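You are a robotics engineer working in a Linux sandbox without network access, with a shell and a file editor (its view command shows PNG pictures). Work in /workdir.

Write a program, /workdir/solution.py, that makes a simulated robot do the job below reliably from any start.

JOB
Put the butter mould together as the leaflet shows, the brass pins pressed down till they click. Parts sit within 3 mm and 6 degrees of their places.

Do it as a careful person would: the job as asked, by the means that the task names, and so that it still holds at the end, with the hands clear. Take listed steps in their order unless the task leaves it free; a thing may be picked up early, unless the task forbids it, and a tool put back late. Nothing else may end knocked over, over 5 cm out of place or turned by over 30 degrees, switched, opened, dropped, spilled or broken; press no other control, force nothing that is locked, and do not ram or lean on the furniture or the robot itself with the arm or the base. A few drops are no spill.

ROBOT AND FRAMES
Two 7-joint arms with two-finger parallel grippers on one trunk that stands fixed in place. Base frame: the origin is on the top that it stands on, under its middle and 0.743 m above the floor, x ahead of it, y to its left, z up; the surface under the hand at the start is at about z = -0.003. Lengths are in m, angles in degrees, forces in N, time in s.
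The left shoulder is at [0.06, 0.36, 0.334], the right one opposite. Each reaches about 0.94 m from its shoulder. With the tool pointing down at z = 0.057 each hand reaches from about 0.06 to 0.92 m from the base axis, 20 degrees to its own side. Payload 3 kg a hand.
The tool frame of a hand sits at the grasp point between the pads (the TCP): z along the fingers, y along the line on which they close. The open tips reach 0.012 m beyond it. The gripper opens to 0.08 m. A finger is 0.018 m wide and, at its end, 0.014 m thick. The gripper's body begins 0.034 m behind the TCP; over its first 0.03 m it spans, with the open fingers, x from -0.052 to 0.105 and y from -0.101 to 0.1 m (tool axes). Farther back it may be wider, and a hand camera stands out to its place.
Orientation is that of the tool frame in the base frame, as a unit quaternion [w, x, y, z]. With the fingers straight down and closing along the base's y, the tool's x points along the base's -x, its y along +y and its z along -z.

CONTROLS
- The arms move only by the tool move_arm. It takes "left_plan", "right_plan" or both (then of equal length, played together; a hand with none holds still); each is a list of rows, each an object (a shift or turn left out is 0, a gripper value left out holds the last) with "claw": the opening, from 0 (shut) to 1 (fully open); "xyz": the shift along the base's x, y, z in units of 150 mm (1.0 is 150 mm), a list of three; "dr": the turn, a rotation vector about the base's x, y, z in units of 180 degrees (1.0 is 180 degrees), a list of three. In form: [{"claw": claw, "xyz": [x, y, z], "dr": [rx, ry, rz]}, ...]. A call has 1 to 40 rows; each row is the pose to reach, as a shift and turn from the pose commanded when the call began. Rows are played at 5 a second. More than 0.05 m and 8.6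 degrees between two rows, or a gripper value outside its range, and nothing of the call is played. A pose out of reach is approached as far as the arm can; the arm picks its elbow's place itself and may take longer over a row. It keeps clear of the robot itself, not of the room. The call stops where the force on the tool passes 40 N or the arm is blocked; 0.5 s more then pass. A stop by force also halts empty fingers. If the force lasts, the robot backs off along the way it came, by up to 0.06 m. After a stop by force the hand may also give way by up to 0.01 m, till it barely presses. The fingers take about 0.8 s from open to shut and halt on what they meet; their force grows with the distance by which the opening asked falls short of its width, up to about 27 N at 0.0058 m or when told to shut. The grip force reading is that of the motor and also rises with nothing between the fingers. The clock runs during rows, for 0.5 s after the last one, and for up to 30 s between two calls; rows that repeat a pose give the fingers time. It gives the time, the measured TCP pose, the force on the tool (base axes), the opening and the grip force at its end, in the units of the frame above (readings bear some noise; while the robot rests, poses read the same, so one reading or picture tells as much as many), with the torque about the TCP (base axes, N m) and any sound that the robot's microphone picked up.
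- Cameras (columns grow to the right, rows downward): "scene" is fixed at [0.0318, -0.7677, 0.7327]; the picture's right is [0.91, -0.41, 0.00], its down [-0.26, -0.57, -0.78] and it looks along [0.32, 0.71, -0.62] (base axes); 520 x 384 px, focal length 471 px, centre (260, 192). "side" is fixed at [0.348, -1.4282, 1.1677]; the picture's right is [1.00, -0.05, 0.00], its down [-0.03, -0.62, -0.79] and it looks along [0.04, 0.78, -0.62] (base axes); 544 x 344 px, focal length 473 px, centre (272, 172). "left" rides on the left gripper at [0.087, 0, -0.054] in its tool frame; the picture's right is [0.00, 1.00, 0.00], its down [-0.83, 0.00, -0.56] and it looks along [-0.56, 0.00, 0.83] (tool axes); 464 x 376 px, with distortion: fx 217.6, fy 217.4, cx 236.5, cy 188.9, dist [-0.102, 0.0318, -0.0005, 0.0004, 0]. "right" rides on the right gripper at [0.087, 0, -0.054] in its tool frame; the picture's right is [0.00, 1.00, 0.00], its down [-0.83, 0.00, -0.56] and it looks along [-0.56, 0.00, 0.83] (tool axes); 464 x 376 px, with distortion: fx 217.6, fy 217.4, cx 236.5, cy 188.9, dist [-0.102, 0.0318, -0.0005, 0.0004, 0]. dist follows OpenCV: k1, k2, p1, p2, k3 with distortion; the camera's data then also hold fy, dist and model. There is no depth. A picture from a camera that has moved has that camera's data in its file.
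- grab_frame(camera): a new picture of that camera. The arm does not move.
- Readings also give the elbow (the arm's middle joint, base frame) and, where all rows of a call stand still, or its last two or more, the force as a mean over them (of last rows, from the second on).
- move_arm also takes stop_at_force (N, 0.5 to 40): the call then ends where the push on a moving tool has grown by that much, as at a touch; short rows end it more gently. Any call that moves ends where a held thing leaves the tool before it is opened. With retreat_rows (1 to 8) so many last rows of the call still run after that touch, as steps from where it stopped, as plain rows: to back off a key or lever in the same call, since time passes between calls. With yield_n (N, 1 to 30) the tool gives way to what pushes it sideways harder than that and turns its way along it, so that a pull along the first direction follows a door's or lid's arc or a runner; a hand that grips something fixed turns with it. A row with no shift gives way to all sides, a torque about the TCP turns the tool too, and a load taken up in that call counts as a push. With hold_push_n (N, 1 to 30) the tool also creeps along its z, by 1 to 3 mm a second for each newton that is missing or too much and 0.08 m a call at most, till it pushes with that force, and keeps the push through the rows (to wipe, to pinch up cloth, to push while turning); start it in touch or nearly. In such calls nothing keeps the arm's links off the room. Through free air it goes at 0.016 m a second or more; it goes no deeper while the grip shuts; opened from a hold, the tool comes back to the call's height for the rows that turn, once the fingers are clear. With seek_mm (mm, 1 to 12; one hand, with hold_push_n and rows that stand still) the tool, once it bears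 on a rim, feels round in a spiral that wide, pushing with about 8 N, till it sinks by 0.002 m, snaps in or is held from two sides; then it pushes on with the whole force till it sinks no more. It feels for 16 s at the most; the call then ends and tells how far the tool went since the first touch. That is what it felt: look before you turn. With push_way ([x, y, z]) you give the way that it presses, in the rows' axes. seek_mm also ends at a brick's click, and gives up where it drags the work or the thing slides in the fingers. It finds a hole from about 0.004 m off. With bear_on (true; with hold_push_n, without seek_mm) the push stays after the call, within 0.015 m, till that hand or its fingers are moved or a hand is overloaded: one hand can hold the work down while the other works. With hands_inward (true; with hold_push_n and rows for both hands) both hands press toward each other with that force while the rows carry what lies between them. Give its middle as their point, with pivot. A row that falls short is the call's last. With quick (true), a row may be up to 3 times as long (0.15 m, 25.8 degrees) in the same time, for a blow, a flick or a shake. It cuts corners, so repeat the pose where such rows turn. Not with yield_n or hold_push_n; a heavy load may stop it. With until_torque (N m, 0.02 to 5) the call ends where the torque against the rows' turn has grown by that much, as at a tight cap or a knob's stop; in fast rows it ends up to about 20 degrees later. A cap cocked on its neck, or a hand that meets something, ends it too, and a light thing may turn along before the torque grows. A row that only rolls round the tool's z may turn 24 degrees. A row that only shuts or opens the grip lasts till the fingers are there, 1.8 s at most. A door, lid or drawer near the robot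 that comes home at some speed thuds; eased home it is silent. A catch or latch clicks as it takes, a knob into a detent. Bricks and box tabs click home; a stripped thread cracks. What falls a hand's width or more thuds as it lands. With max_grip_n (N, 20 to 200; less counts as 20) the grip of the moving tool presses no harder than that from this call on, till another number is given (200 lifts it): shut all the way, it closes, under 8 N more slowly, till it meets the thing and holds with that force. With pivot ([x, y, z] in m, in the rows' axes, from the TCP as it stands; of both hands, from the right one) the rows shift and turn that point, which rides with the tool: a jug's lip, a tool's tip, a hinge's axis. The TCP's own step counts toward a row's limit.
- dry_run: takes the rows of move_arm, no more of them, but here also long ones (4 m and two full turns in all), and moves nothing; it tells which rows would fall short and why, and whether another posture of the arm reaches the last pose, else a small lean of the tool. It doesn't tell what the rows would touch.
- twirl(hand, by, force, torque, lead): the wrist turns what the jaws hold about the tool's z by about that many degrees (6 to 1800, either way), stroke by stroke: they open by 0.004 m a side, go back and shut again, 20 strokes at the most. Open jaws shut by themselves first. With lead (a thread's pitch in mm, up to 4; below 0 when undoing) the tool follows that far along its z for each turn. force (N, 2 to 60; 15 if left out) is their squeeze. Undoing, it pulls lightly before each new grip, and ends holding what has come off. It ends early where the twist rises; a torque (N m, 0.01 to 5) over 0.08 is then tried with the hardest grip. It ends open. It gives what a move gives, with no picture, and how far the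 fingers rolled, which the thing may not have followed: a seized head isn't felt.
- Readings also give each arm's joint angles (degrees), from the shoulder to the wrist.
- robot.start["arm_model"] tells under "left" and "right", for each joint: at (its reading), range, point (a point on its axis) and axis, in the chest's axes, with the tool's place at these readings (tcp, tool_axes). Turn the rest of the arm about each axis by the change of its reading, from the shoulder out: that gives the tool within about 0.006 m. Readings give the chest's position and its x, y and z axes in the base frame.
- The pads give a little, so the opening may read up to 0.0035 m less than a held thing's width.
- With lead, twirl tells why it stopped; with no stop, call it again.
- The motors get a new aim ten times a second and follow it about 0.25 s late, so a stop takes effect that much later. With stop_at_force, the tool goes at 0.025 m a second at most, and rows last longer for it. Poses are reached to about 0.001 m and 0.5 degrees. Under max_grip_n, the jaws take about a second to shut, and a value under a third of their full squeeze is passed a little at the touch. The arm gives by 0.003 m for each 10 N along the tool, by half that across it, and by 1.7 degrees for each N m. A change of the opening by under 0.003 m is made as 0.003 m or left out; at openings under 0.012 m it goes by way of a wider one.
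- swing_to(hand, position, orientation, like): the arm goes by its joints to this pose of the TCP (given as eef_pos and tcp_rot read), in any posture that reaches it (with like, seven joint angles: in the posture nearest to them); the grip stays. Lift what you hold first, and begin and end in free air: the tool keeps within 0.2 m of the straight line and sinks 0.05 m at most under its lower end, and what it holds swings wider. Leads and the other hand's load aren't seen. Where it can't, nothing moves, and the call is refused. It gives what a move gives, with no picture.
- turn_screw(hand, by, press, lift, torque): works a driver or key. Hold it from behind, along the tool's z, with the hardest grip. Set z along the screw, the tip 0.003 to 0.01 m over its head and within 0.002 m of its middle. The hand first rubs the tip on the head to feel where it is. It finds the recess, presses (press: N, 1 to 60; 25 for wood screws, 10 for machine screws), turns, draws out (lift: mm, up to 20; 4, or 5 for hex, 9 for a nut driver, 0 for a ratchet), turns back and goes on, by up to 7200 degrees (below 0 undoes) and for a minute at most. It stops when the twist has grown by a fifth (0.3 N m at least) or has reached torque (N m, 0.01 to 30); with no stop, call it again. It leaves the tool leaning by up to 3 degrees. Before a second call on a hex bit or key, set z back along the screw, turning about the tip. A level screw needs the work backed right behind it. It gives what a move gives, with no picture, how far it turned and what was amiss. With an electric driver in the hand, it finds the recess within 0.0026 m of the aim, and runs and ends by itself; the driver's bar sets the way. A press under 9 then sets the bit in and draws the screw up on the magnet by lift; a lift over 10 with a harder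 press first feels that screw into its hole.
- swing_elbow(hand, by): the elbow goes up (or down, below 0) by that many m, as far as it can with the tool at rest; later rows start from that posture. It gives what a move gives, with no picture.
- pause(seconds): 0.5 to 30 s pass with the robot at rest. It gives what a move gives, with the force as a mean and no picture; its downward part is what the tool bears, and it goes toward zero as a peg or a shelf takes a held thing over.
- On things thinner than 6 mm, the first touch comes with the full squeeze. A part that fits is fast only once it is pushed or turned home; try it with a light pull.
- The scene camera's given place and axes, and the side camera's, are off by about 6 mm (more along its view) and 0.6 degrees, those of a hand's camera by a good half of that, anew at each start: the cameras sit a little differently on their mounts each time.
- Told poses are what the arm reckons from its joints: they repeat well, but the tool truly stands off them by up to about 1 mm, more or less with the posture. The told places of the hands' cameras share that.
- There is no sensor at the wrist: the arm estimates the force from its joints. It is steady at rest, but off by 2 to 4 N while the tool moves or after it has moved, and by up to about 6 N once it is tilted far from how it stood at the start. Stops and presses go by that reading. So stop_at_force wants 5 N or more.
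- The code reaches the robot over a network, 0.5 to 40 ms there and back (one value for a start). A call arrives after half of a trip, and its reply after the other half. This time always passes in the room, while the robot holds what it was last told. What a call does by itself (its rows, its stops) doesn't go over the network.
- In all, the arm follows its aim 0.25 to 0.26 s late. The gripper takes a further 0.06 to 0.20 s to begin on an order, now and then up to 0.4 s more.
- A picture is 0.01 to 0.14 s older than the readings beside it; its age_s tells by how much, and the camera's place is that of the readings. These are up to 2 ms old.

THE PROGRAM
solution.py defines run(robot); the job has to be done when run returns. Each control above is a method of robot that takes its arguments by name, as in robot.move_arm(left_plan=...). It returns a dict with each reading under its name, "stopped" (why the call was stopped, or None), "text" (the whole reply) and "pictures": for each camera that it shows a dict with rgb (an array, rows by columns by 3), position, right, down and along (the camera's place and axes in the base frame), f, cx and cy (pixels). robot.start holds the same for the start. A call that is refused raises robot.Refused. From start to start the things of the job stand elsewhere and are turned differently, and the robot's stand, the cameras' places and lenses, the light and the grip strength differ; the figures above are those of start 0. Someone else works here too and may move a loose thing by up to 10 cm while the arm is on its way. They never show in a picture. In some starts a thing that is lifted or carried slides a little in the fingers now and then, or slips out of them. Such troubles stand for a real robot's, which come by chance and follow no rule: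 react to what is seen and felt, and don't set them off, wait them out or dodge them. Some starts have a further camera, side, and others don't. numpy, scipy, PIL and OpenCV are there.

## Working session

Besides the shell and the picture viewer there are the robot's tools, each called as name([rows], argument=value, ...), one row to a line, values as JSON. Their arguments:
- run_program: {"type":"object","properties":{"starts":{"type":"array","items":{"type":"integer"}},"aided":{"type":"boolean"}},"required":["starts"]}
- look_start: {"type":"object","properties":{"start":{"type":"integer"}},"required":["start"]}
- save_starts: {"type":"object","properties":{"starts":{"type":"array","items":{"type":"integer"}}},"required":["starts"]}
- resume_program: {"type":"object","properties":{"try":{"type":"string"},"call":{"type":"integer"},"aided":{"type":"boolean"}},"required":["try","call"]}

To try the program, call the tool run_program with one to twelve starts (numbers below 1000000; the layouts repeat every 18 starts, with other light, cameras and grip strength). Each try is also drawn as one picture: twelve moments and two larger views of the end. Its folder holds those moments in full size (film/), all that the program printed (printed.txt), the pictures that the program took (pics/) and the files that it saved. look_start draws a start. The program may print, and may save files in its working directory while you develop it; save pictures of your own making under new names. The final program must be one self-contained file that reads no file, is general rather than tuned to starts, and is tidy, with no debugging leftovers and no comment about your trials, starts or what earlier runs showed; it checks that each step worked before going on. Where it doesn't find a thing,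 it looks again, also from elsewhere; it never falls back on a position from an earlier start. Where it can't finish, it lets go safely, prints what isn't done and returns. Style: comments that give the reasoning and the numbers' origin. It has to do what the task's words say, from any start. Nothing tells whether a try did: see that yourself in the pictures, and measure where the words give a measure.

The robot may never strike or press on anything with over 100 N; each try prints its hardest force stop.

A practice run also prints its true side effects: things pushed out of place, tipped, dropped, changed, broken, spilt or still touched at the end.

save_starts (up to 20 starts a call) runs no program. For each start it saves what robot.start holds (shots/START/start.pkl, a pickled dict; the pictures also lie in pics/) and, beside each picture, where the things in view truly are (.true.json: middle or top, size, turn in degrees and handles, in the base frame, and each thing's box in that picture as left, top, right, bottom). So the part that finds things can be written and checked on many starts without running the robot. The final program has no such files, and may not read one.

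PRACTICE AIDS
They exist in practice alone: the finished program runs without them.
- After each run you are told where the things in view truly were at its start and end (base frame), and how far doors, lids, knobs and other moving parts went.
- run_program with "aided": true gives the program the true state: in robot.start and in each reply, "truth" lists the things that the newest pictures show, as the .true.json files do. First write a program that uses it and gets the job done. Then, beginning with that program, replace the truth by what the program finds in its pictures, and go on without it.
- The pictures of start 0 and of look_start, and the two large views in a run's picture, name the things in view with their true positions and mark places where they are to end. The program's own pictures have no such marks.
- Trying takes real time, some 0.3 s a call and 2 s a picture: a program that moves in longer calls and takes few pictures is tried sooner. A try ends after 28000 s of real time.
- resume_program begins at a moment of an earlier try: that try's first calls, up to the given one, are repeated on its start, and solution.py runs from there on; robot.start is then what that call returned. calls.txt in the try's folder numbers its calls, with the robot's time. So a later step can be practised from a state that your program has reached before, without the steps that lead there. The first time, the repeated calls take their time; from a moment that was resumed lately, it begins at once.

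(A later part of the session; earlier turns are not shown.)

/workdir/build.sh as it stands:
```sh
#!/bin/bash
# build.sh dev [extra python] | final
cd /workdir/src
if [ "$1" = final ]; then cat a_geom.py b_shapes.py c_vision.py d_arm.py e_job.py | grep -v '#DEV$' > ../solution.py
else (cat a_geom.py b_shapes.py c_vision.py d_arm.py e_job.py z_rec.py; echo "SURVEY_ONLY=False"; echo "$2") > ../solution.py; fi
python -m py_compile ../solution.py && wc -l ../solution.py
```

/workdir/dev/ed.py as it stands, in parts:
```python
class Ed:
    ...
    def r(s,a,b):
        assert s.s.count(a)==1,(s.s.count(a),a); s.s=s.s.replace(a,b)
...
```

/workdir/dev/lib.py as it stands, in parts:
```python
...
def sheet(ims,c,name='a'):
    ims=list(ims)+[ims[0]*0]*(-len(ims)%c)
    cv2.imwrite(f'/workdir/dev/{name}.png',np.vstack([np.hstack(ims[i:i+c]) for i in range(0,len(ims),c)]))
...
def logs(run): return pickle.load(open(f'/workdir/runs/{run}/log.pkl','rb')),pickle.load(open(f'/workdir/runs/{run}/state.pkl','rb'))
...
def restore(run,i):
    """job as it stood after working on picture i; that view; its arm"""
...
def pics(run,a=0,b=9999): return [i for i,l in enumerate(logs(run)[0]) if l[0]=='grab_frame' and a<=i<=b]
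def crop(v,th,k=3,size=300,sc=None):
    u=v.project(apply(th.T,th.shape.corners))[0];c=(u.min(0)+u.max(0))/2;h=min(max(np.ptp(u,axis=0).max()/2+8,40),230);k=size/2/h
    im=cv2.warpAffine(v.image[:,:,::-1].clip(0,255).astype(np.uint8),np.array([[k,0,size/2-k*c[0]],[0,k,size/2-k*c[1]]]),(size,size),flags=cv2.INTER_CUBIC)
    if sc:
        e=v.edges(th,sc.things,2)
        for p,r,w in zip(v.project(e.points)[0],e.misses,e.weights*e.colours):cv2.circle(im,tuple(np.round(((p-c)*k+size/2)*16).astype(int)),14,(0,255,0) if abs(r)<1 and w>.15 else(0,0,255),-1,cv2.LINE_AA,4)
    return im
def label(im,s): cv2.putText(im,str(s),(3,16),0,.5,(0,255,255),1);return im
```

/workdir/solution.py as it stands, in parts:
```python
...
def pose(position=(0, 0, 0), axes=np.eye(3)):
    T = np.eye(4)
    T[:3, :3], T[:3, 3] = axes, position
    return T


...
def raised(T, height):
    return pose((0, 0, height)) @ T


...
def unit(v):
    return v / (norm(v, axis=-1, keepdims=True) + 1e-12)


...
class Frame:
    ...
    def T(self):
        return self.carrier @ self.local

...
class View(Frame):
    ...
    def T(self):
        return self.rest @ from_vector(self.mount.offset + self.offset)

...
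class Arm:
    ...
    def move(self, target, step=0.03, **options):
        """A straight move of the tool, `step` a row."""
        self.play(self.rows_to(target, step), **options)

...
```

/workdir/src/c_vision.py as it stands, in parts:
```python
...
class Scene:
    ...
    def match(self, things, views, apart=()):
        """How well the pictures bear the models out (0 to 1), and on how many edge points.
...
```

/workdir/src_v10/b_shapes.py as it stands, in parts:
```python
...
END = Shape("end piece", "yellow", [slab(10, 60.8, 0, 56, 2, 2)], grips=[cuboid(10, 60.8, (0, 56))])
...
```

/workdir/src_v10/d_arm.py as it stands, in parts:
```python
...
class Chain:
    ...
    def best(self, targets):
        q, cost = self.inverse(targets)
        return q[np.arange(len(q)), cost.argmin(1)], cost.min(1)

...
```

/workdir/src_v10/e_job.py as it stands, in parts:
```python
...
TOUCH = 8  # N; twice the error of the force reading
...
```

```bash
cd /workdir/dev && python - <<'E'
import sys;sys.path.insert(0,'.')
from ed import Ed
with Ed('e_job.py') as e:
    e.r("""        for arm in self.arms:
            arm.move(raised(arm.T, max(0.42 - arm.T[2, 3], 0)))  # well above the leaflet
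""","""        for arm in self.arms:
            # Well above the leaflet, by feel. A hand may begin under a beam of the wall, so it also comes 6 cm nearer.
            if arm.T[2, 3] < 0.41:
                nearer = pose(-0.06 * unit(arm.T[:3, 3] * (1, 1, 0))) @ arm.T
                arm.move(raised(nearer, 0.42 - arm.T[2, 3]), 0.005, stop_at_force=2 * TOUCH)
""")
E
cat > t93.py <<'E'
from lib import *
import glob
from multiprocessing import Pool
def one(r):
    try:
        L,S=logs(r);last={}
        tr=[o['truth'] for n,k,o in L if isinstance(o,dict) and o.get('truth')]
        out=[(t['name'].split()[0],round(t['tilt'])) for t in tr[-1] if t['name'] in('grooved side','end piece') and t['tilt']>20]
        txt=open(f'/workdir/runs/{r}/printed.txt').read()
        return r,txt.count('side slipped'),txt.count('piece slipped'),out
    except Exception as e: return r,0,0,[str(e)[:30]]
    finally: logs.cache_clear()
rs=[p.split('/')[-2] for p in sorted(glob.glob('/workdir/runs/0[23]*/state.pkl'))]
rs=[r for r in rs if 'ODDS' not in open(f'/workdir/runs/{r}/solution.py').read()]
with Pool(4) as p: R=p.map(one,rs)
print(len(R))
for x in R:
    if x[1] or x[2] or x[3]:print(x)
E
python t93.py
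```

```text
75
('020_start2', 1, 0, [])
('020_start6', 1, 1, [('end', 180)])
('020_start8', 2, 0, [('grooved', 169)])
('020_start9', 1, 1, [('end', 180)])
('021_start12', 0, 1, [('end', 180)])
('021_start16', 1, 0, [])
('021_start17', 1, 0, [])
('023_start41', 1, 2, [])
('023_start44', 1, 1, [('end', 180)])
('023_start48', 0, 1, [('end', 180)])
('025_start78', 0, 1, [])
('025_start81', 1, 0, [])
('026_start93', 1, 0, [('grooved', 111)])
('027_start93', 0, 0, [('grooved', 180)])
('028_start93', 0, 0, [('grooved', 180)])
('030_start94', 0, 1, [])
('031_start112', 1, 0, [])
('032_start117', 0, 1, [])
('032_start119', 0, 1, [('end', 180)])
```

```bash
cd /workdir/dev && cat > t92.py <<'E'
from lib import *
ims=[]
for run in('032_start119','032_start117','023_start48','023_start44','021_start12','020_start6','020_start9','025_start78'):
    L,S=logs(run);best=[]
    for i in pics(run):
        if i not in S: continue
        try:j,v,a=restore(run,i)
        except Exception as e: continue
        for t in j.scene.things:
            if t.shape is END and abs(t.T[2,0])>.9 and t.parent is j.scene.table:
                m,c=j.scene.match([t],[v])
                if m>.5:best.append((c,i,crop(v,t,size=440)))
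    if best:
        c,i,im=max(best,key=lambda b:b[0]);ims.append(label(im,f'{run} {i}'))
    logs.cache_clear()
sheet(ims[:6],3)
E
python t92.py
```

```text
(no output)
```

View /workdir/dev/a.png

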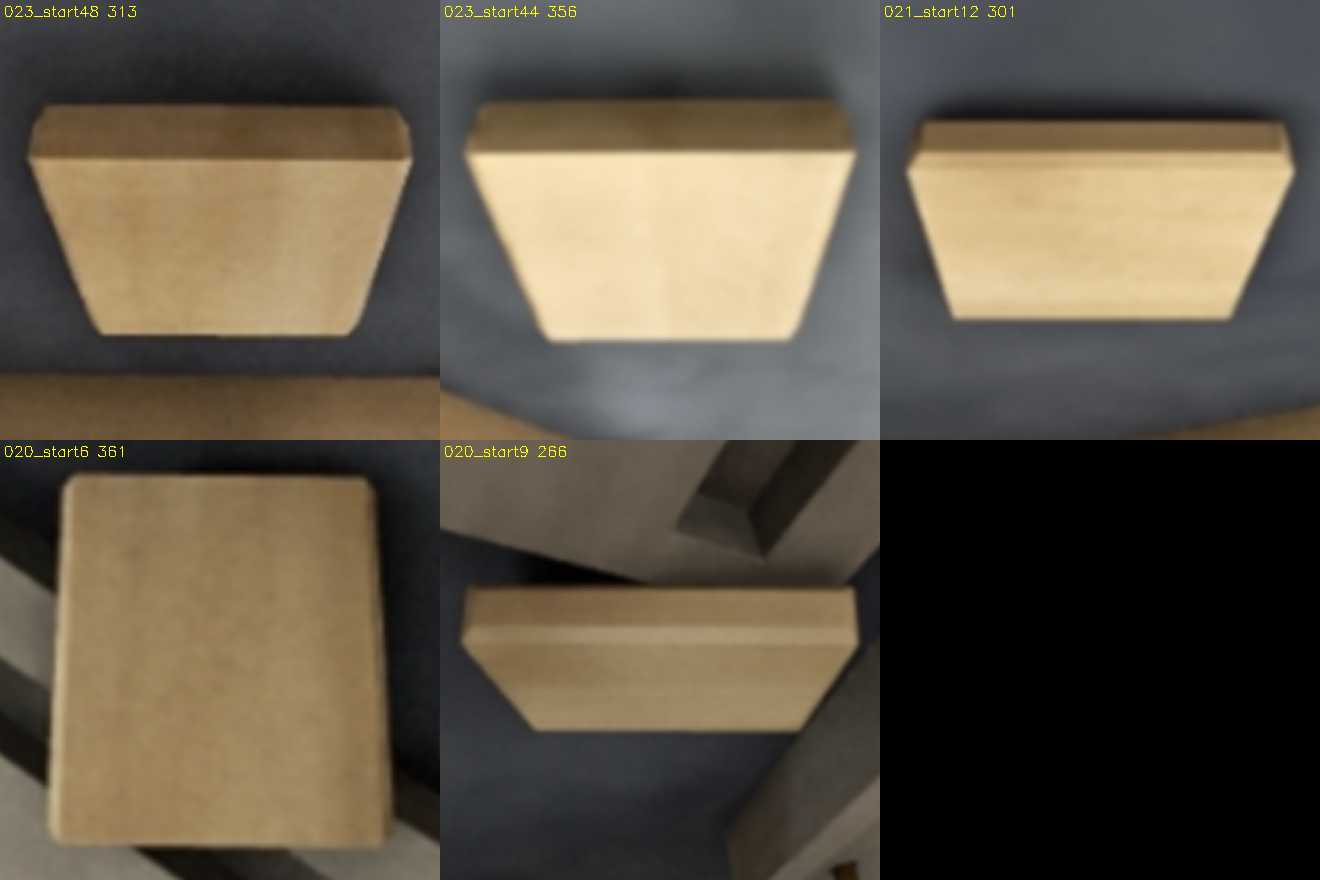

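```bash
cd /workdir && python - <<'E'
import cv2,numpy as np
def c(n,x0,y0,x1,y1):
    im=cv2.imread(f'runs/033_start140/pics/{n}.png')[y0:y1,x0:x1];return cv2.resize(im,(600,450),interpolation=cv2.INTER_CUBIC)
cv2.imwrite('dev/a.png',np.hstack([c('230_left',120,110,340,275),c('221_left',150,85,370,250)]))
E
./build.sh dev
```

```text
2123 ../solution.py
```

View /workdir/dev/a.png

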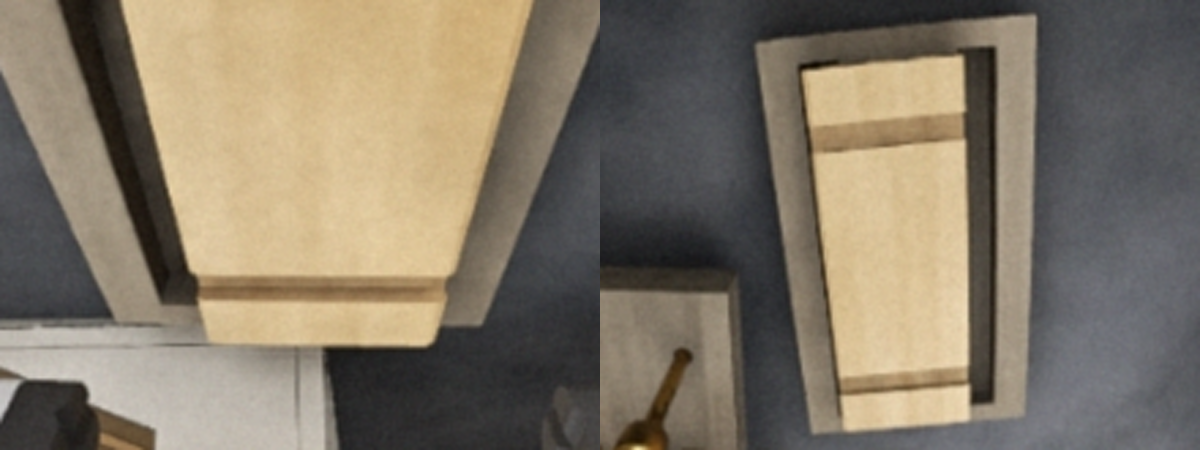

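run_program(starts=[134,85,106,43], aided=true)

```text
start 134: the program ran to its end; ended at 670 s after 460 calls; force stops 0; side effects: none; picture: runs/036_start134/film.png
truly, at the start (base frame, m): butter mould base middle [0.294, -0.203, 0.002], turned -146.0 degrees; carved print block middle [0.345, -0.345, 0.001], turned -61.0 degrees; grooved side middle [0.19, 0.024, 0.031], turned 26.0 degrees; end piece middle [0.112, 0.181, 0.035], turned -54.0 degrees; wooden yoke middle [0.509, -0.236, 0.009], turned -130.0 degrees; grooved side middle [0.219, -0.035, 0.031], turned 26.0 degrees; end piece middle [0.145, 0.135, 0.035], turned -54.0 degrees; wooden yoke middle [0.642, -0.39, 0.009], turned 11.0 degrees; butter presser middle [0.399, -0.062, 0.031], turned -79.0 degrees; brass pin middle [0.184, 0.234, 0.049], turned -54.0 degrees; brass pin middle [0.218, 0.189, 0.049], turned -54.0 degrees; leaflet middle [0.532, 0.068, 0.123], turned -57.0 degrees
truly, at the end (base frame, m): butter mould base middle [0.294, -0.204, 0.002], turned -146.0 degrees; carved print block middle [0.294, -0.204, 0.018], turned -146.0 degrees; grooved side middle [0.312, -0.231, 0.037], turned 34.0 degrees; end piece middle [0.243, -0.237, 0.041], turned 34.0 degrees; wooden yoke middle [0.36, -0.159, 0.067], turned -146.0 degrees; grooved side middle [0.275, -0.177, 0.037], turned -146.0 degrees; end piece middle [0.344, -0.17, 0.041], turned -146.0 degrees; wooden yoke middle [0.231, -0.246, 0.067], turned 35.0 degrees; butter presser middle [0.296, -0.203, 0.069], turned 34.0 degrees; brass pin middle [0.23, -0.247, 0.051], turned 20.0 degrees; brass pin middle [0.359, -0.16, 0.052], turned 34.0 degrees
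Setback: the brass pin does not seem to lie as it did.
Setback: things near the presser have been moved.
The butter mould is put together.
cpu 104 calls 461 pics 75

start 85: the program ran to its end; ended at 708 s after 469 calls; force stops 0; side effects: none; picture: runs/036_start85/film.png
truly, at the start (base frame, m): butter mould base middle [0.209, -0.152, 0.01], turned 41.0 degrees; carved print block middle [0.467, -0.223, 0.009], turned 153.0 degrees; grooved side middle [0.237, 0.12, 0.039], turned 26.0 degrees; end piece middle [0.032, 0.164, 0.043], turned -60.0 degrees; wooden yoke middle [0.259, -0.316, 0.017], turned 139.0 degrees; grooved side middle [0.266, 0.061, 0.039], turned 26.0 degrees; end piece middle [0.06, 0.116, 0.043], turned -60.0 degrees; wooden yoke middle [0.552, -0.422, 0.017], turned 169.0 degrees; butter presser middle [0.425, -0.058, 0.039], turned 132.0 degrees; brass pin middle [0.11, 0.209, 0.057], turned -60.0 degrees; brass pin middle [0.138, 0.161, 0.057], turned -60.0 degrees; leaflet middle [0.557, 0.078, 0.131], turned -54.0 degrees; long drainer middle [0.251, 0.09, 0.009], turned -64.0 degrees
truly, at the end (base frame, m): butter mould base middle [0.247, -0.138, 0.01], turned 65.0 degrees; carved print block middle [0.247, -0.138, 0.026], turned -115.0 degrees; grooved side middle [0.277, -0.152, 0.045], turned 65.0 degrees; end piece middle [0.272, -0.084, 0.049], turned -115.0 degrees; wooden yoke middle [0.215, -0.209, 0.075], turned 65.0 degrees; grooved side middle [0.217, -0.124, 0.045], turned -115.0 degrees; end piece middle [0.222, -0.193, 0.049], turned 65.0 degrees; wooden yoke middle [0.28, -0.066, 0.075], turned -115.0 degrees; butter presser middle [0.247, -0.138, 0.077], turned 65.0 degrees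; brass pin middle [0.214, -0.208, 0.06], turned 63.0 degrees; brass pin middle [0.28, -0.067, 0.059], turned -146.0 degrees
Setback: the right arm met something on the way to the end piece.
The butter mould is put together.
cpu 100 calls 470 pics 73

start 106: the program ran to its end; ended at 875 s after 553 calls; force stops 0; side effects: none; picture: runs/036_start106/film.png
truly, at the start (base frame, m): butter mould base middle [0.223, 0.226, 0.002], turned 77.0 degrees; carved print block middle [0.275, -0.021, 0.001], turned -96.0 degrees; grooved side middle [0.355, 0.462, 0.031], turned 1.0 degrees; end piece middle [0.178, 0.61, 0.035], turned -76.0 degrees; wooden yoke middle [0.458, -0.049, 0.009], turned -136.0 degrees; grooved side middle [0.356, 0.396, 0.031], turned 1.0 degrees; end piece middle [0.192, 0.556, 0.035], turned -76.0 degrees; wooden yoke middle [0.266, -0.169, 0.009], turned 48.0 degrees; butter presser middle [0.409, 0.202, 0.031], turned 56.0 degrees; brass pin middle [0.266, 0.632, 0.05], turned -76.0 degrees; brass pin middle [0.279, 0.578, 0.05], turned -76.0 degrees; leaflet middle [0.598, 0.303, 0.123], turned -88.0 degrees; short drainer middle [0.224, 0.593, 0.006], turned -76.0 degrees
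truly, at the end (base frame, m): butter mould base middle [0.221, 0.226, 0.002], turned 77.0 degrees; carved print block middle [0.221, 0.226, 0.018], turned -103.0 degrees; grooved side middle [0.189, 0.233, 0.037], turned -103.0 degrees; end piece middle [0.208, 0.167, 0.041], turned -103.0 degrees; wooden yoke middle [0.204, 0.149, 0.067], turned -103.0 degrees; grooved side middle [0.254, 0.218, 0.037], turned 77.0 degrees; end piece middle [0.235, 0.285, 0.041], turned 77.0 degrees; wooden yoke middle [0.24, 0.302, 0.067], turned 77.0 degrees; butter presser middle [0.221, 0.227, 0.069], turned -102.0 degrees; brass pin middle [0.239, 0.302, 0.052], turned -134.0 degrees; brass pin middle [0.204, 0.149, 0.052], turned -155.0 degrees
Setback: the print block slipped out of the fingers.
Setback: the end piece slipped out of the fingers.
Setback: the end piece slipped out of the fingers.
The butter mould is put together.
cpu 148 calls 554 pics 92

start 43: the program ran to its end; ended at 731 s after 494 calls; force stops 0; side effects: none; picture: runs/036_start43/film.png
truly, at the start (base frame, m): butter mould base middle [0.273, -0.286, 0.004], turned 45.0 degrees; carved print block middle [0.497, -0.186, 0.003], turned -116.0 degrees; grooved side middle [0.123, -0.072, 0.033], turned 49.0 degrees; end piece middle [0.062, 0.126, 0.037], turned -24.0 degrees; wooden yoke middle [0.706, -0.274, 0.011], turned -116.0 degrees; grooved side middle [0.173, -0.115, 0.033], turned 49.0 degrees; end piece middle [0.113, 0.103, 0.037], turned -24.0 degrees; wooden yoke middle [0.618, -0.533, 0.011], turned -23.0 degrees; butter presser middle [0.407, -0.408, 0.033], turned -45.0 degrees; brass pin middle [0.099, 0.208, 0.051], turned -24.0 degrees;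 brass pin middle [0.15, 0.185, 0.051], turned -24.0 degrees; leaflet middle [0.574, 0.015, 0.125], turned -53.0 degrees
truly, at the end (base frame, m): butter mould base middle [0.276, -0.248, 0.004], turned 69.0 degrees; carved print block middle [0.276, -0.248, 0.02], turned -111.0 degrees; grooved side middle [0.246, -0.236, 0.039], turned -111.0 degrees; end piece middle [0.255, -0.305, 0.043], turned 69.0 degrees; wooden yoke middle [0.249, -0.321, 0.069], turned -111.0 degrees; grooved side middle [0.307, -0.26, 0.039], turned 69.0 degrees; end piece middle [0.299, -0.191, 0.043], turned -111.0 degrees; wooden yoke middle [0.305, -0.175, 0.069], turned -111.0 degrees; butter presser middle [0.277, -0.249, 0.071], turned -111.0 degrees; brass pin middle [0.249, -0.321, 0.054], turned 38.0 degrees; brass pin middle [0.305, -0.175, 0.053], turned 68.0 degrees
The butter mould is put together.
cpu 98 calls 495 pics 76
```

```bash
cd /workdir && grep -E "^  #[12] move" runs/036_*/notes.txt | cut -c1-170; ./build.sh final && awk 'length>120' solution.py | wc -l; grep -cE "note\(|SURVEY_ONLY|#DEV|truth|pickle|open\(" solution.py; diff solution.py solution_final_v1.py; cp solution.py solution_final_v2.py
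```

```text
runs/036_start106/notes.txt:  #1 move l 6.30 [63.5 719.5 420] [-88 -36 -1 140 -1 76 -89] [1.4 0.5 -0.9] 79.90  head pan, tilt: [31.4, 64.2] 
runs/036_start106/notes.txt:  #2 move r 14.90 [566.5 42.5 419.6] [34 16 6 84 -2 80 39] [0.6 0.1 -0.4] 79.90  head pan, tilt: [31.4, 64.2] 
runs/036_start134/notes.txt:  #1 move l 6.00 [533.4 76.9 419.8] [22 -2 8 108 0 74 31] [-1.1 -2.2 -2.9] 79.90   
runs/036_start134/notes.txt:  #2 move r 11.50 [508.6 -340.7 419.9] [-0 -20 2 127 1 73 2] [-0.1 -0.4 -0.8] 79.90   
runs/036_start43/notes.txt:  #1 move l 6.30 [551.8 4 419.4] [33 8 3 95 -0 77 36] [2 0.1 -0.7] 80.10   
runs/036_start43/notes.txt:  #2 move r 13.70 [365 -491.1 420.1] [-28 -42 3 144 2 78 -26] [0.5 0.4 -1.2] 80.10   
runs/036_start85/notes.txt:  #1 move l 7.30 [510.8 140.1 420] [18 -11 7 118 1 73 25] [-2 -2 0.7] 79.90   
runs/036_start85/notes.txt:  #2 move r 15.10 [513.7 -302.2 420.5] [4 -18 3 125 1 73 6] [2.2 1.3 -0.9] 79.90   
2049 ../solution.py
0
0
1444,1447c1444
<             # Well above the leaflet, by feel. A hand may begin under a beam of the wall, so it also comes 6 cm nearer.
<             if arm.T[2, 3] < 0.41:
<                 nearer = pose(-0.06 * unit(arm.T[:3, 3] * (1, 1, 0))) @ arm.T
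<                 arm.move(raised(nearer, 0.42 - arm.T[2, 3]), 0.005, stop_at_force=2 * TOUCH)
---
>             arm.move(raised(arm.T, max(0.42 - arm.T[2, 3], 0)))  # well above the leaflet
```

run_program(starts=[143,144,145,146,147,148,149,150,151,152,153,154], aided=false)

```text
start 143: the simulator could not run this start; take another

start 144: the program ran to its end; ended at 597 s after 385 calls; force stops 0; side effects: none; picture: runs/037_start144/film.png
truly, at the start (base frame, m): butter mould base middle [0.228, -0.105, 0.008], turned -169.0 degrees; carved print block middle [0.417, -0.021, 0.008], turned -76.0 degrees; grooved side middle [0.235, 0.138, 0.037], turned 13.0 degrees; end piece middle [0.383, 0.354, 0.041], turned -104.0 degrees; wooden yoke middle [0.429, -0.15, 0.015], turned 63.0 degrees; grooved side middle [0.25, 0.073, 0.037], turned 13.0 degrees; end piece middle [0.369, 0.3, 0.041], turned -104.0 degrees; wooden yoke middle [0.634, -0.38, 0.015], turned -104.0 degrees; butter presser middle [0.363, -0.344, 0.037], turned -67.0 degrees; brass pin middle [0.47, 0.332, 0.056], turned -104.0 degrees; brass pin middle [0.456, 0.278, 0.056], turned -104.0 degrees; leaflet middle [0.649, 0.018, 0.13], turned -82.0 degrees; short drainer middle [0.415, 0.317, 0.012], turned -104.0 degrees; long drainer middle [0.242, 0.105, 0.007], turned -77.0 degrees
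truly, at the end (base frame, m): butter mould base middle [0.229, -0.105, 0.008], turned -169.0 degrees; carved print block middle [0.229, -0.105, 0.024], turned 11.0 degrees; grooved side middle [0.223, -0.073, 0.043], turned -169.0 degrees; end piece middle [0.289, -0.094, 0.047], turned 11.0 degrees; wooden yoke middle [0.307, -0.09, 0.073], turned -169.0 degrees; grooved side middle [0.236, -0.137, 0.043], turned 11.0 degrees; end piece middle [0.17, -0.117, 0.047], turned -169.0 degrees; wooden yoke middle [0.153, -0.121, 0.073], turned -169.0 degrees; butter presser middle [0.23, -0.106, 0.075], turned -169.0 degrees; brass pin middle [0.307, -0.09, 0.058], turned 101.0 degrees; brass pin middle [0.153, -0.12, 0.058], turned 11.0 degrees
The butter mould is put together.

start 145: the program ran to its end; ended at 717 s after 477 calls; force stops 0; side effects: none; picture: runs/037_start145/film.png
truly, at the start (base frame, m): butter mould base middle [0.272, -0.162, 0.003], turned 34.0 degrees; carved print block middle [0.485, -0.529, 0.002], turned -115.0 degrees; grooved side middle [0.242, 0.054, 0.032], turned 32.0 degrees; end piece middle [0.184, 0.24, 0.036], turned -69.0 degrees; wooden yoke middle [0.489, -0.399, 0.01], turned -17.0 degrees; grooved side middle [0.277, -0.002, 0.032], turned 32.0 degrees; end piece middle [0.204, 0.188, 0.036], turned -69.0 degrees; wooden yoke middle [0.444, -0.118, 0.01], turned 27.0 degrees; butter presser middle [0.447, -0.267, 0.032], turned 57.0 degrees; brass pin middle [0.268, 0.272, 0.05], turned -69.0 degrees; brass pin middle [0.288, 0.22, 0.05], turned -69.0 degrees; leaflet middle [0.582, -0.016, 0.124], turned -58.0 degrees
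truly, at the end (base frame, m): butter mould base middle [0.272, -0.163, 0.003], turned 33.0 degrees; carved print block middle [0.272, -0.163, 0.019], turned -147.0 degrees; grooved side middle [0.254, -0.135, 0.038], turned -147.0 degrees; end piece middle [0.221, -0.196, 0.042], turned 33.0 degrees; wooden yoke middle [0.339, -0.119, 0.068], turned -147.0 degrees; grooved side middle [0.29, -0.19, 0.038], turned 33.0 degrees; end piece middle [0.323, -0.13, 0.042], turned -147.0 degrees; wooden yoke middle [0.207, -0.206, 0.068], turned -147.0 degrees; butter presser middle [0.273, -0.162, 0.07], turned 33.0 degrees; brass pin middle [0.338, -0.119, 0.053], turned 124.0 degrees; brass pin middle [0.207, -0.206, 0.053], turned 34.0 degrees
Setback: the end piece does not seem to lie as it did.
The butter mould is put together.

start 146: the program ran to its end; ended at 603 s after 393 calls; force stops 0; side effects: none; picture: runs/037_start146/film.png
truly, at the start (base frame, m): butter mould base middle [0.38, -0.051, 0.006], turned -139.0 degrees; carved print block middle [0.292, -0.275, 0.006], turned -103.0 degrees; grooved side middle [0.358, 0.171, 0.035], turned 6.0 degrees; end piece middle [0.351, 0.348, 0.039], turned -91.0 degrees; wooden yoke middle [0.45, -0.507, 0.013], turned -48.0 degrees; grooved side middle [0.365, 0.105, 0.035], turned 6.0 degrees; end piece middle [0.35, 0.292, 0.039], turned -91.0 degrees; wooden yoke middle [0.514, -0.253, 0.013], turned 91.0 degrees; butter presser middle [0.401, -0.306, 0.035], turned -87.0 degrees; brass pin middle [0.441, 0.347, 0.054], turned -91.0 degrees; brass pin middle [0.44, 0.291, 0.054], turned -91.0 degrees; leaflet middle [0.612, 0.041, 0.128], turned -85.0 degrees; long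 drainer middle [0.362, 0.138, 0.005], turned -84.0 degrees; short drainer middle [0.391, 0.32, 0.01], turned -91.0 degrees
truly, at the end (base frame, m): butter mould base middle [0.381, -0.052, 0.006], turned -139.0 degrees; carved print block middle [0.381, -0.052, 0.022], turned 41.0 degrees; grooved side middle [0.402, -0.077, 0.041], turned 40.0 degrees; end piece middle [0.427, -0.012, 0.045], turned -139.0 degrees; wooden yoke middle [0.323, -0.103, 0.071], turned -139.0 degrees; grooved side middle [0.36, -0.027, 0.041], turned -139.0 degrees; end piece middle [0.335, -0.091, 0.045], turned -139.0 degrees; wooden yoke middle [0.44, 0.0, 0.071], turned 41.0 degrees; butter presser middle [0.381, -0.051, 0.073], turned 41.0 degrees; brass pin middle [0.322, -0.103, 0.056], turned -140.0 degrees; brass pin middle [0.44, -0.001, 0.056], turned 101.0 degrees
The butter mould is put together.

start 147: the simulator could not run this start; take another

start 148: the program ran to its end; ended at 1077 s after 678 calls; force stops 0; side effects: none; picture: runs/037_start148/film.png
truly, at the start (base frame, m): butter mould base middle [0.204, -0.276, 0.009], turned -96.0 degrees; carved print block middle [0.133, -0.474, 0.009], turned -70.0 degrees; grooved side middle [0.28, -0.057, 0.038], turned -1.0 degrees; end piece middle [0.188, 0.135, 0.042], turned -121.0 degrees; wooden yoke middle [0.305, -0.639, 0.016], turned 52.0 degrees; grooved side middle [0.279, -0.123, 0.038], turned -1.0 degrees; end piece middle [0.159, 0.087, 0.042], turned -121.0 degrees; wooden yoke middle [0.284, -0.49, 0.016], turned 66.0 degrees; butter presser middle [0.322, -0.336, 0.038], turned 71.0 degrees; brass pin middle [0.265, 0.088, 0.057], turned -121.0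 degrees; brass pin middle [0.237, 0.04, 0.057], turned -121.0 degrees; leaflet middle [0.503, -0.334, 0.131], turned -94.0 degrees; long drainer middle [0.279, -0.09, 0.008], turned -91.0 degrees
truly, at the end (base frame, m): butter mould base middle [0.243, -0.274, 0.009], turned -108.0 degrees; grooved side middle [0.211, -0.264, 0.044], turned -107.0 degrees; end piece middle [0.224, -0.332, 0.048], turned -107.0 degrees; wooden yoke middle [0.267, -0.2, 0.074], turned 73.0 degrees; grooved side middle [0.275, -0.284, 0.044], turned 72.0 degrees; end piece middle [0.261, -0.217, 0.048], turned 72.0 degrees; wooden yoke middle [0.22, -0.348, 0.074], turned 72.0 degrees; butter presser middle [0.242, -0.274, 0.076], turned 72.0 degrees; brass pin middle [0.22, -0.348, 0.059], turned -46.0 degrees; brass pin middle [0.266, -0.2, 0.059], turned -137.0 degrees
Setback: the end piece slipped out of the fingers.
Setback: the end piece slipped out of the fingers.
The butter mould is put together.

start 149: the simulator could not run this start; take another

start 150: the program ran to its end; ended at 645 s after 424 calls; force stops 0; side effects: none; picture: runs/037_start150/film.png
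truly, at the start (base frame, m): butter mould base middle [0.233, -0.232, 0.004], turned 7.0 degrees; carved print block middle [0.283, -0.395, 0.004], turned -165.0 degrees; grooved side middle [0.353, 0.048, 0.033], turned -3.0 degrees; end piece middle [0.181, 0.18, 0.037], turned -83.0 degrees; wooden yoke middle [0.481, -0.243, 0.011], turned 136.0 degrees; grooved side middle [0.35, -0.018, 0.033], turned -3.0 degrees; end piece middle [0.188, 0.125, 0.037], turned -83.0 degrees; wooden yoke middle [0.404, -0.485, 0.011], turned 95.0 degrees; butter presser middle [0.398, -0.11, 0.033], turned 20.0 degrees; brass pin middle [0.27, 0.191, 0.052], turned -83.0 degrees; brass pin middle [0.277, 0.136, 0.052], turned -83.0 degrees; long drainer middle [0.351, 0.015, 0.003], turned -93.0 degrees; leaflet middle [0.64, -0.189, 0.125], turned -77.0 degrees; short drainer middle [0.224, 0.157, 0.008], turned -83.0 degrees
truly, at the end (base frame, m): butter mould base middle [0.233, -0.233, 0.004], turned 7.0 degrees; carved print block middle [0.233, -0.233, 0.02], turned -173.0 degrees; grooved side middle [0.23, -0.2, 0.039], turned -174.0 degrees; end piece middle [0.174, -0.24, 0.043], turned -174.0 degrees; wooden yoke middle [0.311, -0.225, 0.069], turned -174.0 degrees; grooved side middle [0.237, -0.266, 0.039], turned 6.0 degrees; end piece middle [0.294, -0.226, 0.043], turned 7.0 degrees; wooden yoke middle [0.157, -0.242, 0.069], turned -174.0 degrees; butter presser middle [0.233, -0.233, 0.071], turned -173.0 degrees; brass pin middle [0.156, -0.242, 0.054], turned 7.0 degrees; brass pin middle [0.31, -0.224, 0.054], turned -84.0 degrees
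The butter mould is put together.

start 151: the program ran to its end; ended at 805 s after 556 calls; force stops 0; side effects: none; picture: runs/037_start151/film.png
truly, at the start (base frame, m): butter mould base middle [0.274, -0.286, 0.002], turned 45.0 degrees; carved print block middle [0.497, -0.186, 0.002], turned -116.0 degrees; grooved side middle [0.123, -0.072, 0.031], turned 49.0 degrees; end piece middle [0.062, 0.126, 0.035], turned -24.0 degrees; wooden yoke middle [0.706, -0.274, 0.009], turned -116.0 degrees; grooved side middle [0.173, -0.115, 0.031], turned 49.0 degrees; end piece middle [0.113, 0.103, 0.035], turned -24.0 degrees; wooden yoke middle [0.618, -0.533, 0.009], turned -23.0 degrees; butter presser middle [0.407, -0.408, 0.031], turned -45.0 degrees; brass pin middle [0.099, 0.208, 0.05], turned -24.0 degrees; brass pin middle [0.15, 0.185, 0.05], turned -24.0 degrees; leaflet middle [0.574, 0.015, 0.124], turned -53.0 degrees
truly, at the end (base frame, m): butter mould base middle [0.309, -0.296, 0.002], turned 70.0 degrees; carved print block middle [0.309, -0.296, 0.018], turned -110.0 degrees; grooved side middle [0.279, -0.284, 0.037], turned -110.0 degrees; end piece middle [0.289, -0.352, 0.041], turned 70.0 degrees; wooden yoke middle [0.284, -0.369, 0.067], turned -110.0 degrees; grooved side middle [0.341, -0.307, 0.037], turned 70.0 degrees; end piece middle [0.331, -0.239, 0.041], turned -110.0 degrees; wooden yoke middle [0.337, -0.223, 0.067], turned -110.0 degrees; butter presser middle [0.31, -0.297, 0.069], turned -110.0 degrees; brass pin middle [0.284, -0.369, 0.052], turned 40.0 degrees; brass pin middle [0.337, -0.223, 0.052], turned 70.0 degrees
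The butter mould is put together.

start 152: the program ran to its end; ended at 1415 s after 869 calls; force stops 0; side effects: none; picture: runs/037_start152/film.png
truly, at the start (base frame, m): butter mould base middle [0.294, -0.203, 0.005], turned -146.0 degrees; carved print block middle [0.345, -0.345, 0.005], turned -61.0 degrees; grooved side middle [0.19, 0.024, 0.034], turned 26.0 degrees; end piece middle [0.112, 0.181, 0.038], turned -54.0 degrees; wooden yoke middle [0.509, -0.236, 0.012], turned -130.0 degrees; grooved side middle [0.219, -0.035, 0.034], turned 26.0 degrees; end piece middle [0.145, 0.135, 0.038], turned -54.0 degrees; wooden yoke middle [0.642, -0.39, 0.012], turned 11.0 degrees; butter presser middle [0.399, -0.062, 0.034], turned -79.0 degrees; brass pin middle [0.184, 0.234, 0.053], turned -54.0 degrees; brass pin middle [0.218, 0.189, 0.053], turned -54.0 degrees; leaflet middle [0.532, 0.068, 0.126], turned -57.0 degrees
truly, at the end (base frame, m): butter mould base middle [0.293, -0.204, 0.005], turned -146.0 degrees; carved print block middle [0.293, -0.204, 0.021], turned -146.0 degrees; grooved side middle [0.275, -0.177, 0.04], turned 34.0 degrees; end piece middle [0.243, -0.238, 0.044], turned -147.0 degrees; wooden yoke middle [0.36, -0.159, 0.07], turned 34.0 degrees; grooved side middle [0.312, -0.232, 0.04], turned 34.0 degrees; end piece middle [0.344, -0.17, 0.044], turned -146.0 degrees; wooden yoke middle [0.23, -0.247, 0.07], turned -146.0 degrees; butter presser middle [0.295, -0.203, 0.072], turned 35.0 degrees; brass pin middle [0.229, -0.247, 0.055], turned 32.0 degrees; brass pin middle [0.359, -0.16, 0.055], turned -116.0 degrees
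Setback: the print block slipped out of the fingers.
Setback: the grooved side slipped out of the fingers.
Setback: the grooved side slipped out of the fingers.
Setback: a part of the mould seems to have moved.
Setback: the yoke slipped out of the fingers.
The butter mould is put together.

start 153: the program ran to its end; ended at 588 s after 388 calls; force stops 0; side effects: none; picture: runs/037_start153/film.png
truly, at the start (base frame, m): butter mould base middle [0.191, -0.177, 0.008], turned -176.0 degrees; carved print block middle [0.287, -0.383, 0.007], turned -146.0 degrees; grooved side middle [0.285, 0.028, 0.037], turned 6.0 degrees; end piece middle [0.354, 0.177, 0.041], turned -72.0 degrees; wooden yoke middle [0.448, -0.414, 0.015], turned 39.0 degrees; grooved side middle [0.292, -0.038, 0.037], turned 6.0 degrees; end piece middle [0.372, 0.124, 0.041], turned -72.0 degrees; wooden yoke middle [0.386, -0.558, 0.015], turned 179.0 degrees; butter presser middle [0.436, -0.274, 0.037], turned -17.0 degrees; brass pin middle [0.439, 0.205, 0.055], turned -72.0 degrees; brass pin middle [0.457, 0.152, 0.055], turned -72.0 degrees; leaflet middle [0.649, -0.207, 0.129], turned -90.0 degrees; short drainer middle [0.401, 0.163, 0.012], turned -72.0 degrees; long drainer middle [0.288, -0.005, 0.007], turned -84.0 degrees
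truly, at the end (base frame, m): butter mould base middle [0.191, -0.177, 0.008], turned -176.0 degrees; carved print block middle [0.191, -0.177, 0.024], turned -176.0 degrees; grooved side middle [0.188, -0.144, 0.043], turned -176.0 degrees; end piece middle [0.251, -0.172, 0.047], turned 4.0 degrees; wooden yoke middle [0.269, -0.172, 0.073], turned -176.0 degrees; grooved side middle [0.193, -0.21, 0.043], turned 4.0 degrees; end piece middle [0.13, -0.182, 0.047], turned -175.0 degrees; wooden yoke middle [0.113, -0.183, 0.073], turned 4.0 degrees; butter presser middle [0.191, -0.176, 0.075], turned -176.0 degrees; brass pin middle [0.269, -0.172, 0.057], turned 64.0 degrees; brass pin middle [0.113, -0.183, 0.058], turned 154.0 degrees
The butter mould is put together.

start 154: the program ran to its end; ended at 728 s after 471 calls; force stops 0; side effects: none; picture: runs/037_start154/film.png
truly, at the start (base frame, m): butter mould base middle [0.201, 0.212, 0.005], turned -177.0 degrees; carved print block middle [0.314, 0.01, 0.005], turned -114.0 degrees; grooved side middle [0.383, 0.429, 0.034], turned -18.0 degrees; end piece middle [0.303, 0.636, 0.038], turned -115.0 degrees; wooden yoke middle [0.375, -0.191, 0.012], turned -173.0 degrees; grooved side middle [0.363, 0.366, 0.034], turned -18.0 degrees; end piece middle [0.279, 0.585, 0.038], turned -115.0 degrees; wooden yoke middle [0.414, 0.035, 0.012], turned 163.0 degrees; butter presser middle [0.429, 0.226, 0.034], turned -174.0 degrees; brass pin middle [0.384, 0.599, 0.053], turned -115.0 degrees; brass pin middle [0.361, 0.548, 0.053], turned -114.0 degrees; leaflet middle [0.602, 0.177, 0.127], turned -93.0 degrees; long drainer middle [0.373, 0.398, 0.004], turned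 -108.0 degrees; short drainer middle [0.327, 0.594, 0.009], turned -115.0 degrees
truly, at the end (base frame, m): butter mould base middle [0.201, 0.212, 0.005], turned -177.0 degrees; carved print block middle [0.202, 0.212, 0.022], turned -177.0 degrees; grooved side middle [0.2, 0.245, 0.04], turned -177.0 degrees; end piece middle [0.262, 0.215, 0.044], turned 3.0 degrees; wooden yoke middle [0.124, 0.208, 0.07], turned -177.0 degrees; grooved side middle [0.204, 0.179, 0.04], turned 3.0 degrees; end piece middle [0.141, 0.208, 0.044], turned 3.0 degrees; wooden yoke middle [0.279, 0.217, 0.07], turned -177.0 degrees; butter presser middle [0.201, 0.213, 0.072], turned -177.0 degrees; brass pin middle [0.279, 0.217, 0.056], turned -177.0 degrees; brass pin middle [0.124, 0.208, 0.055], turned 155.0 degrees
The butter mould is put together.
```

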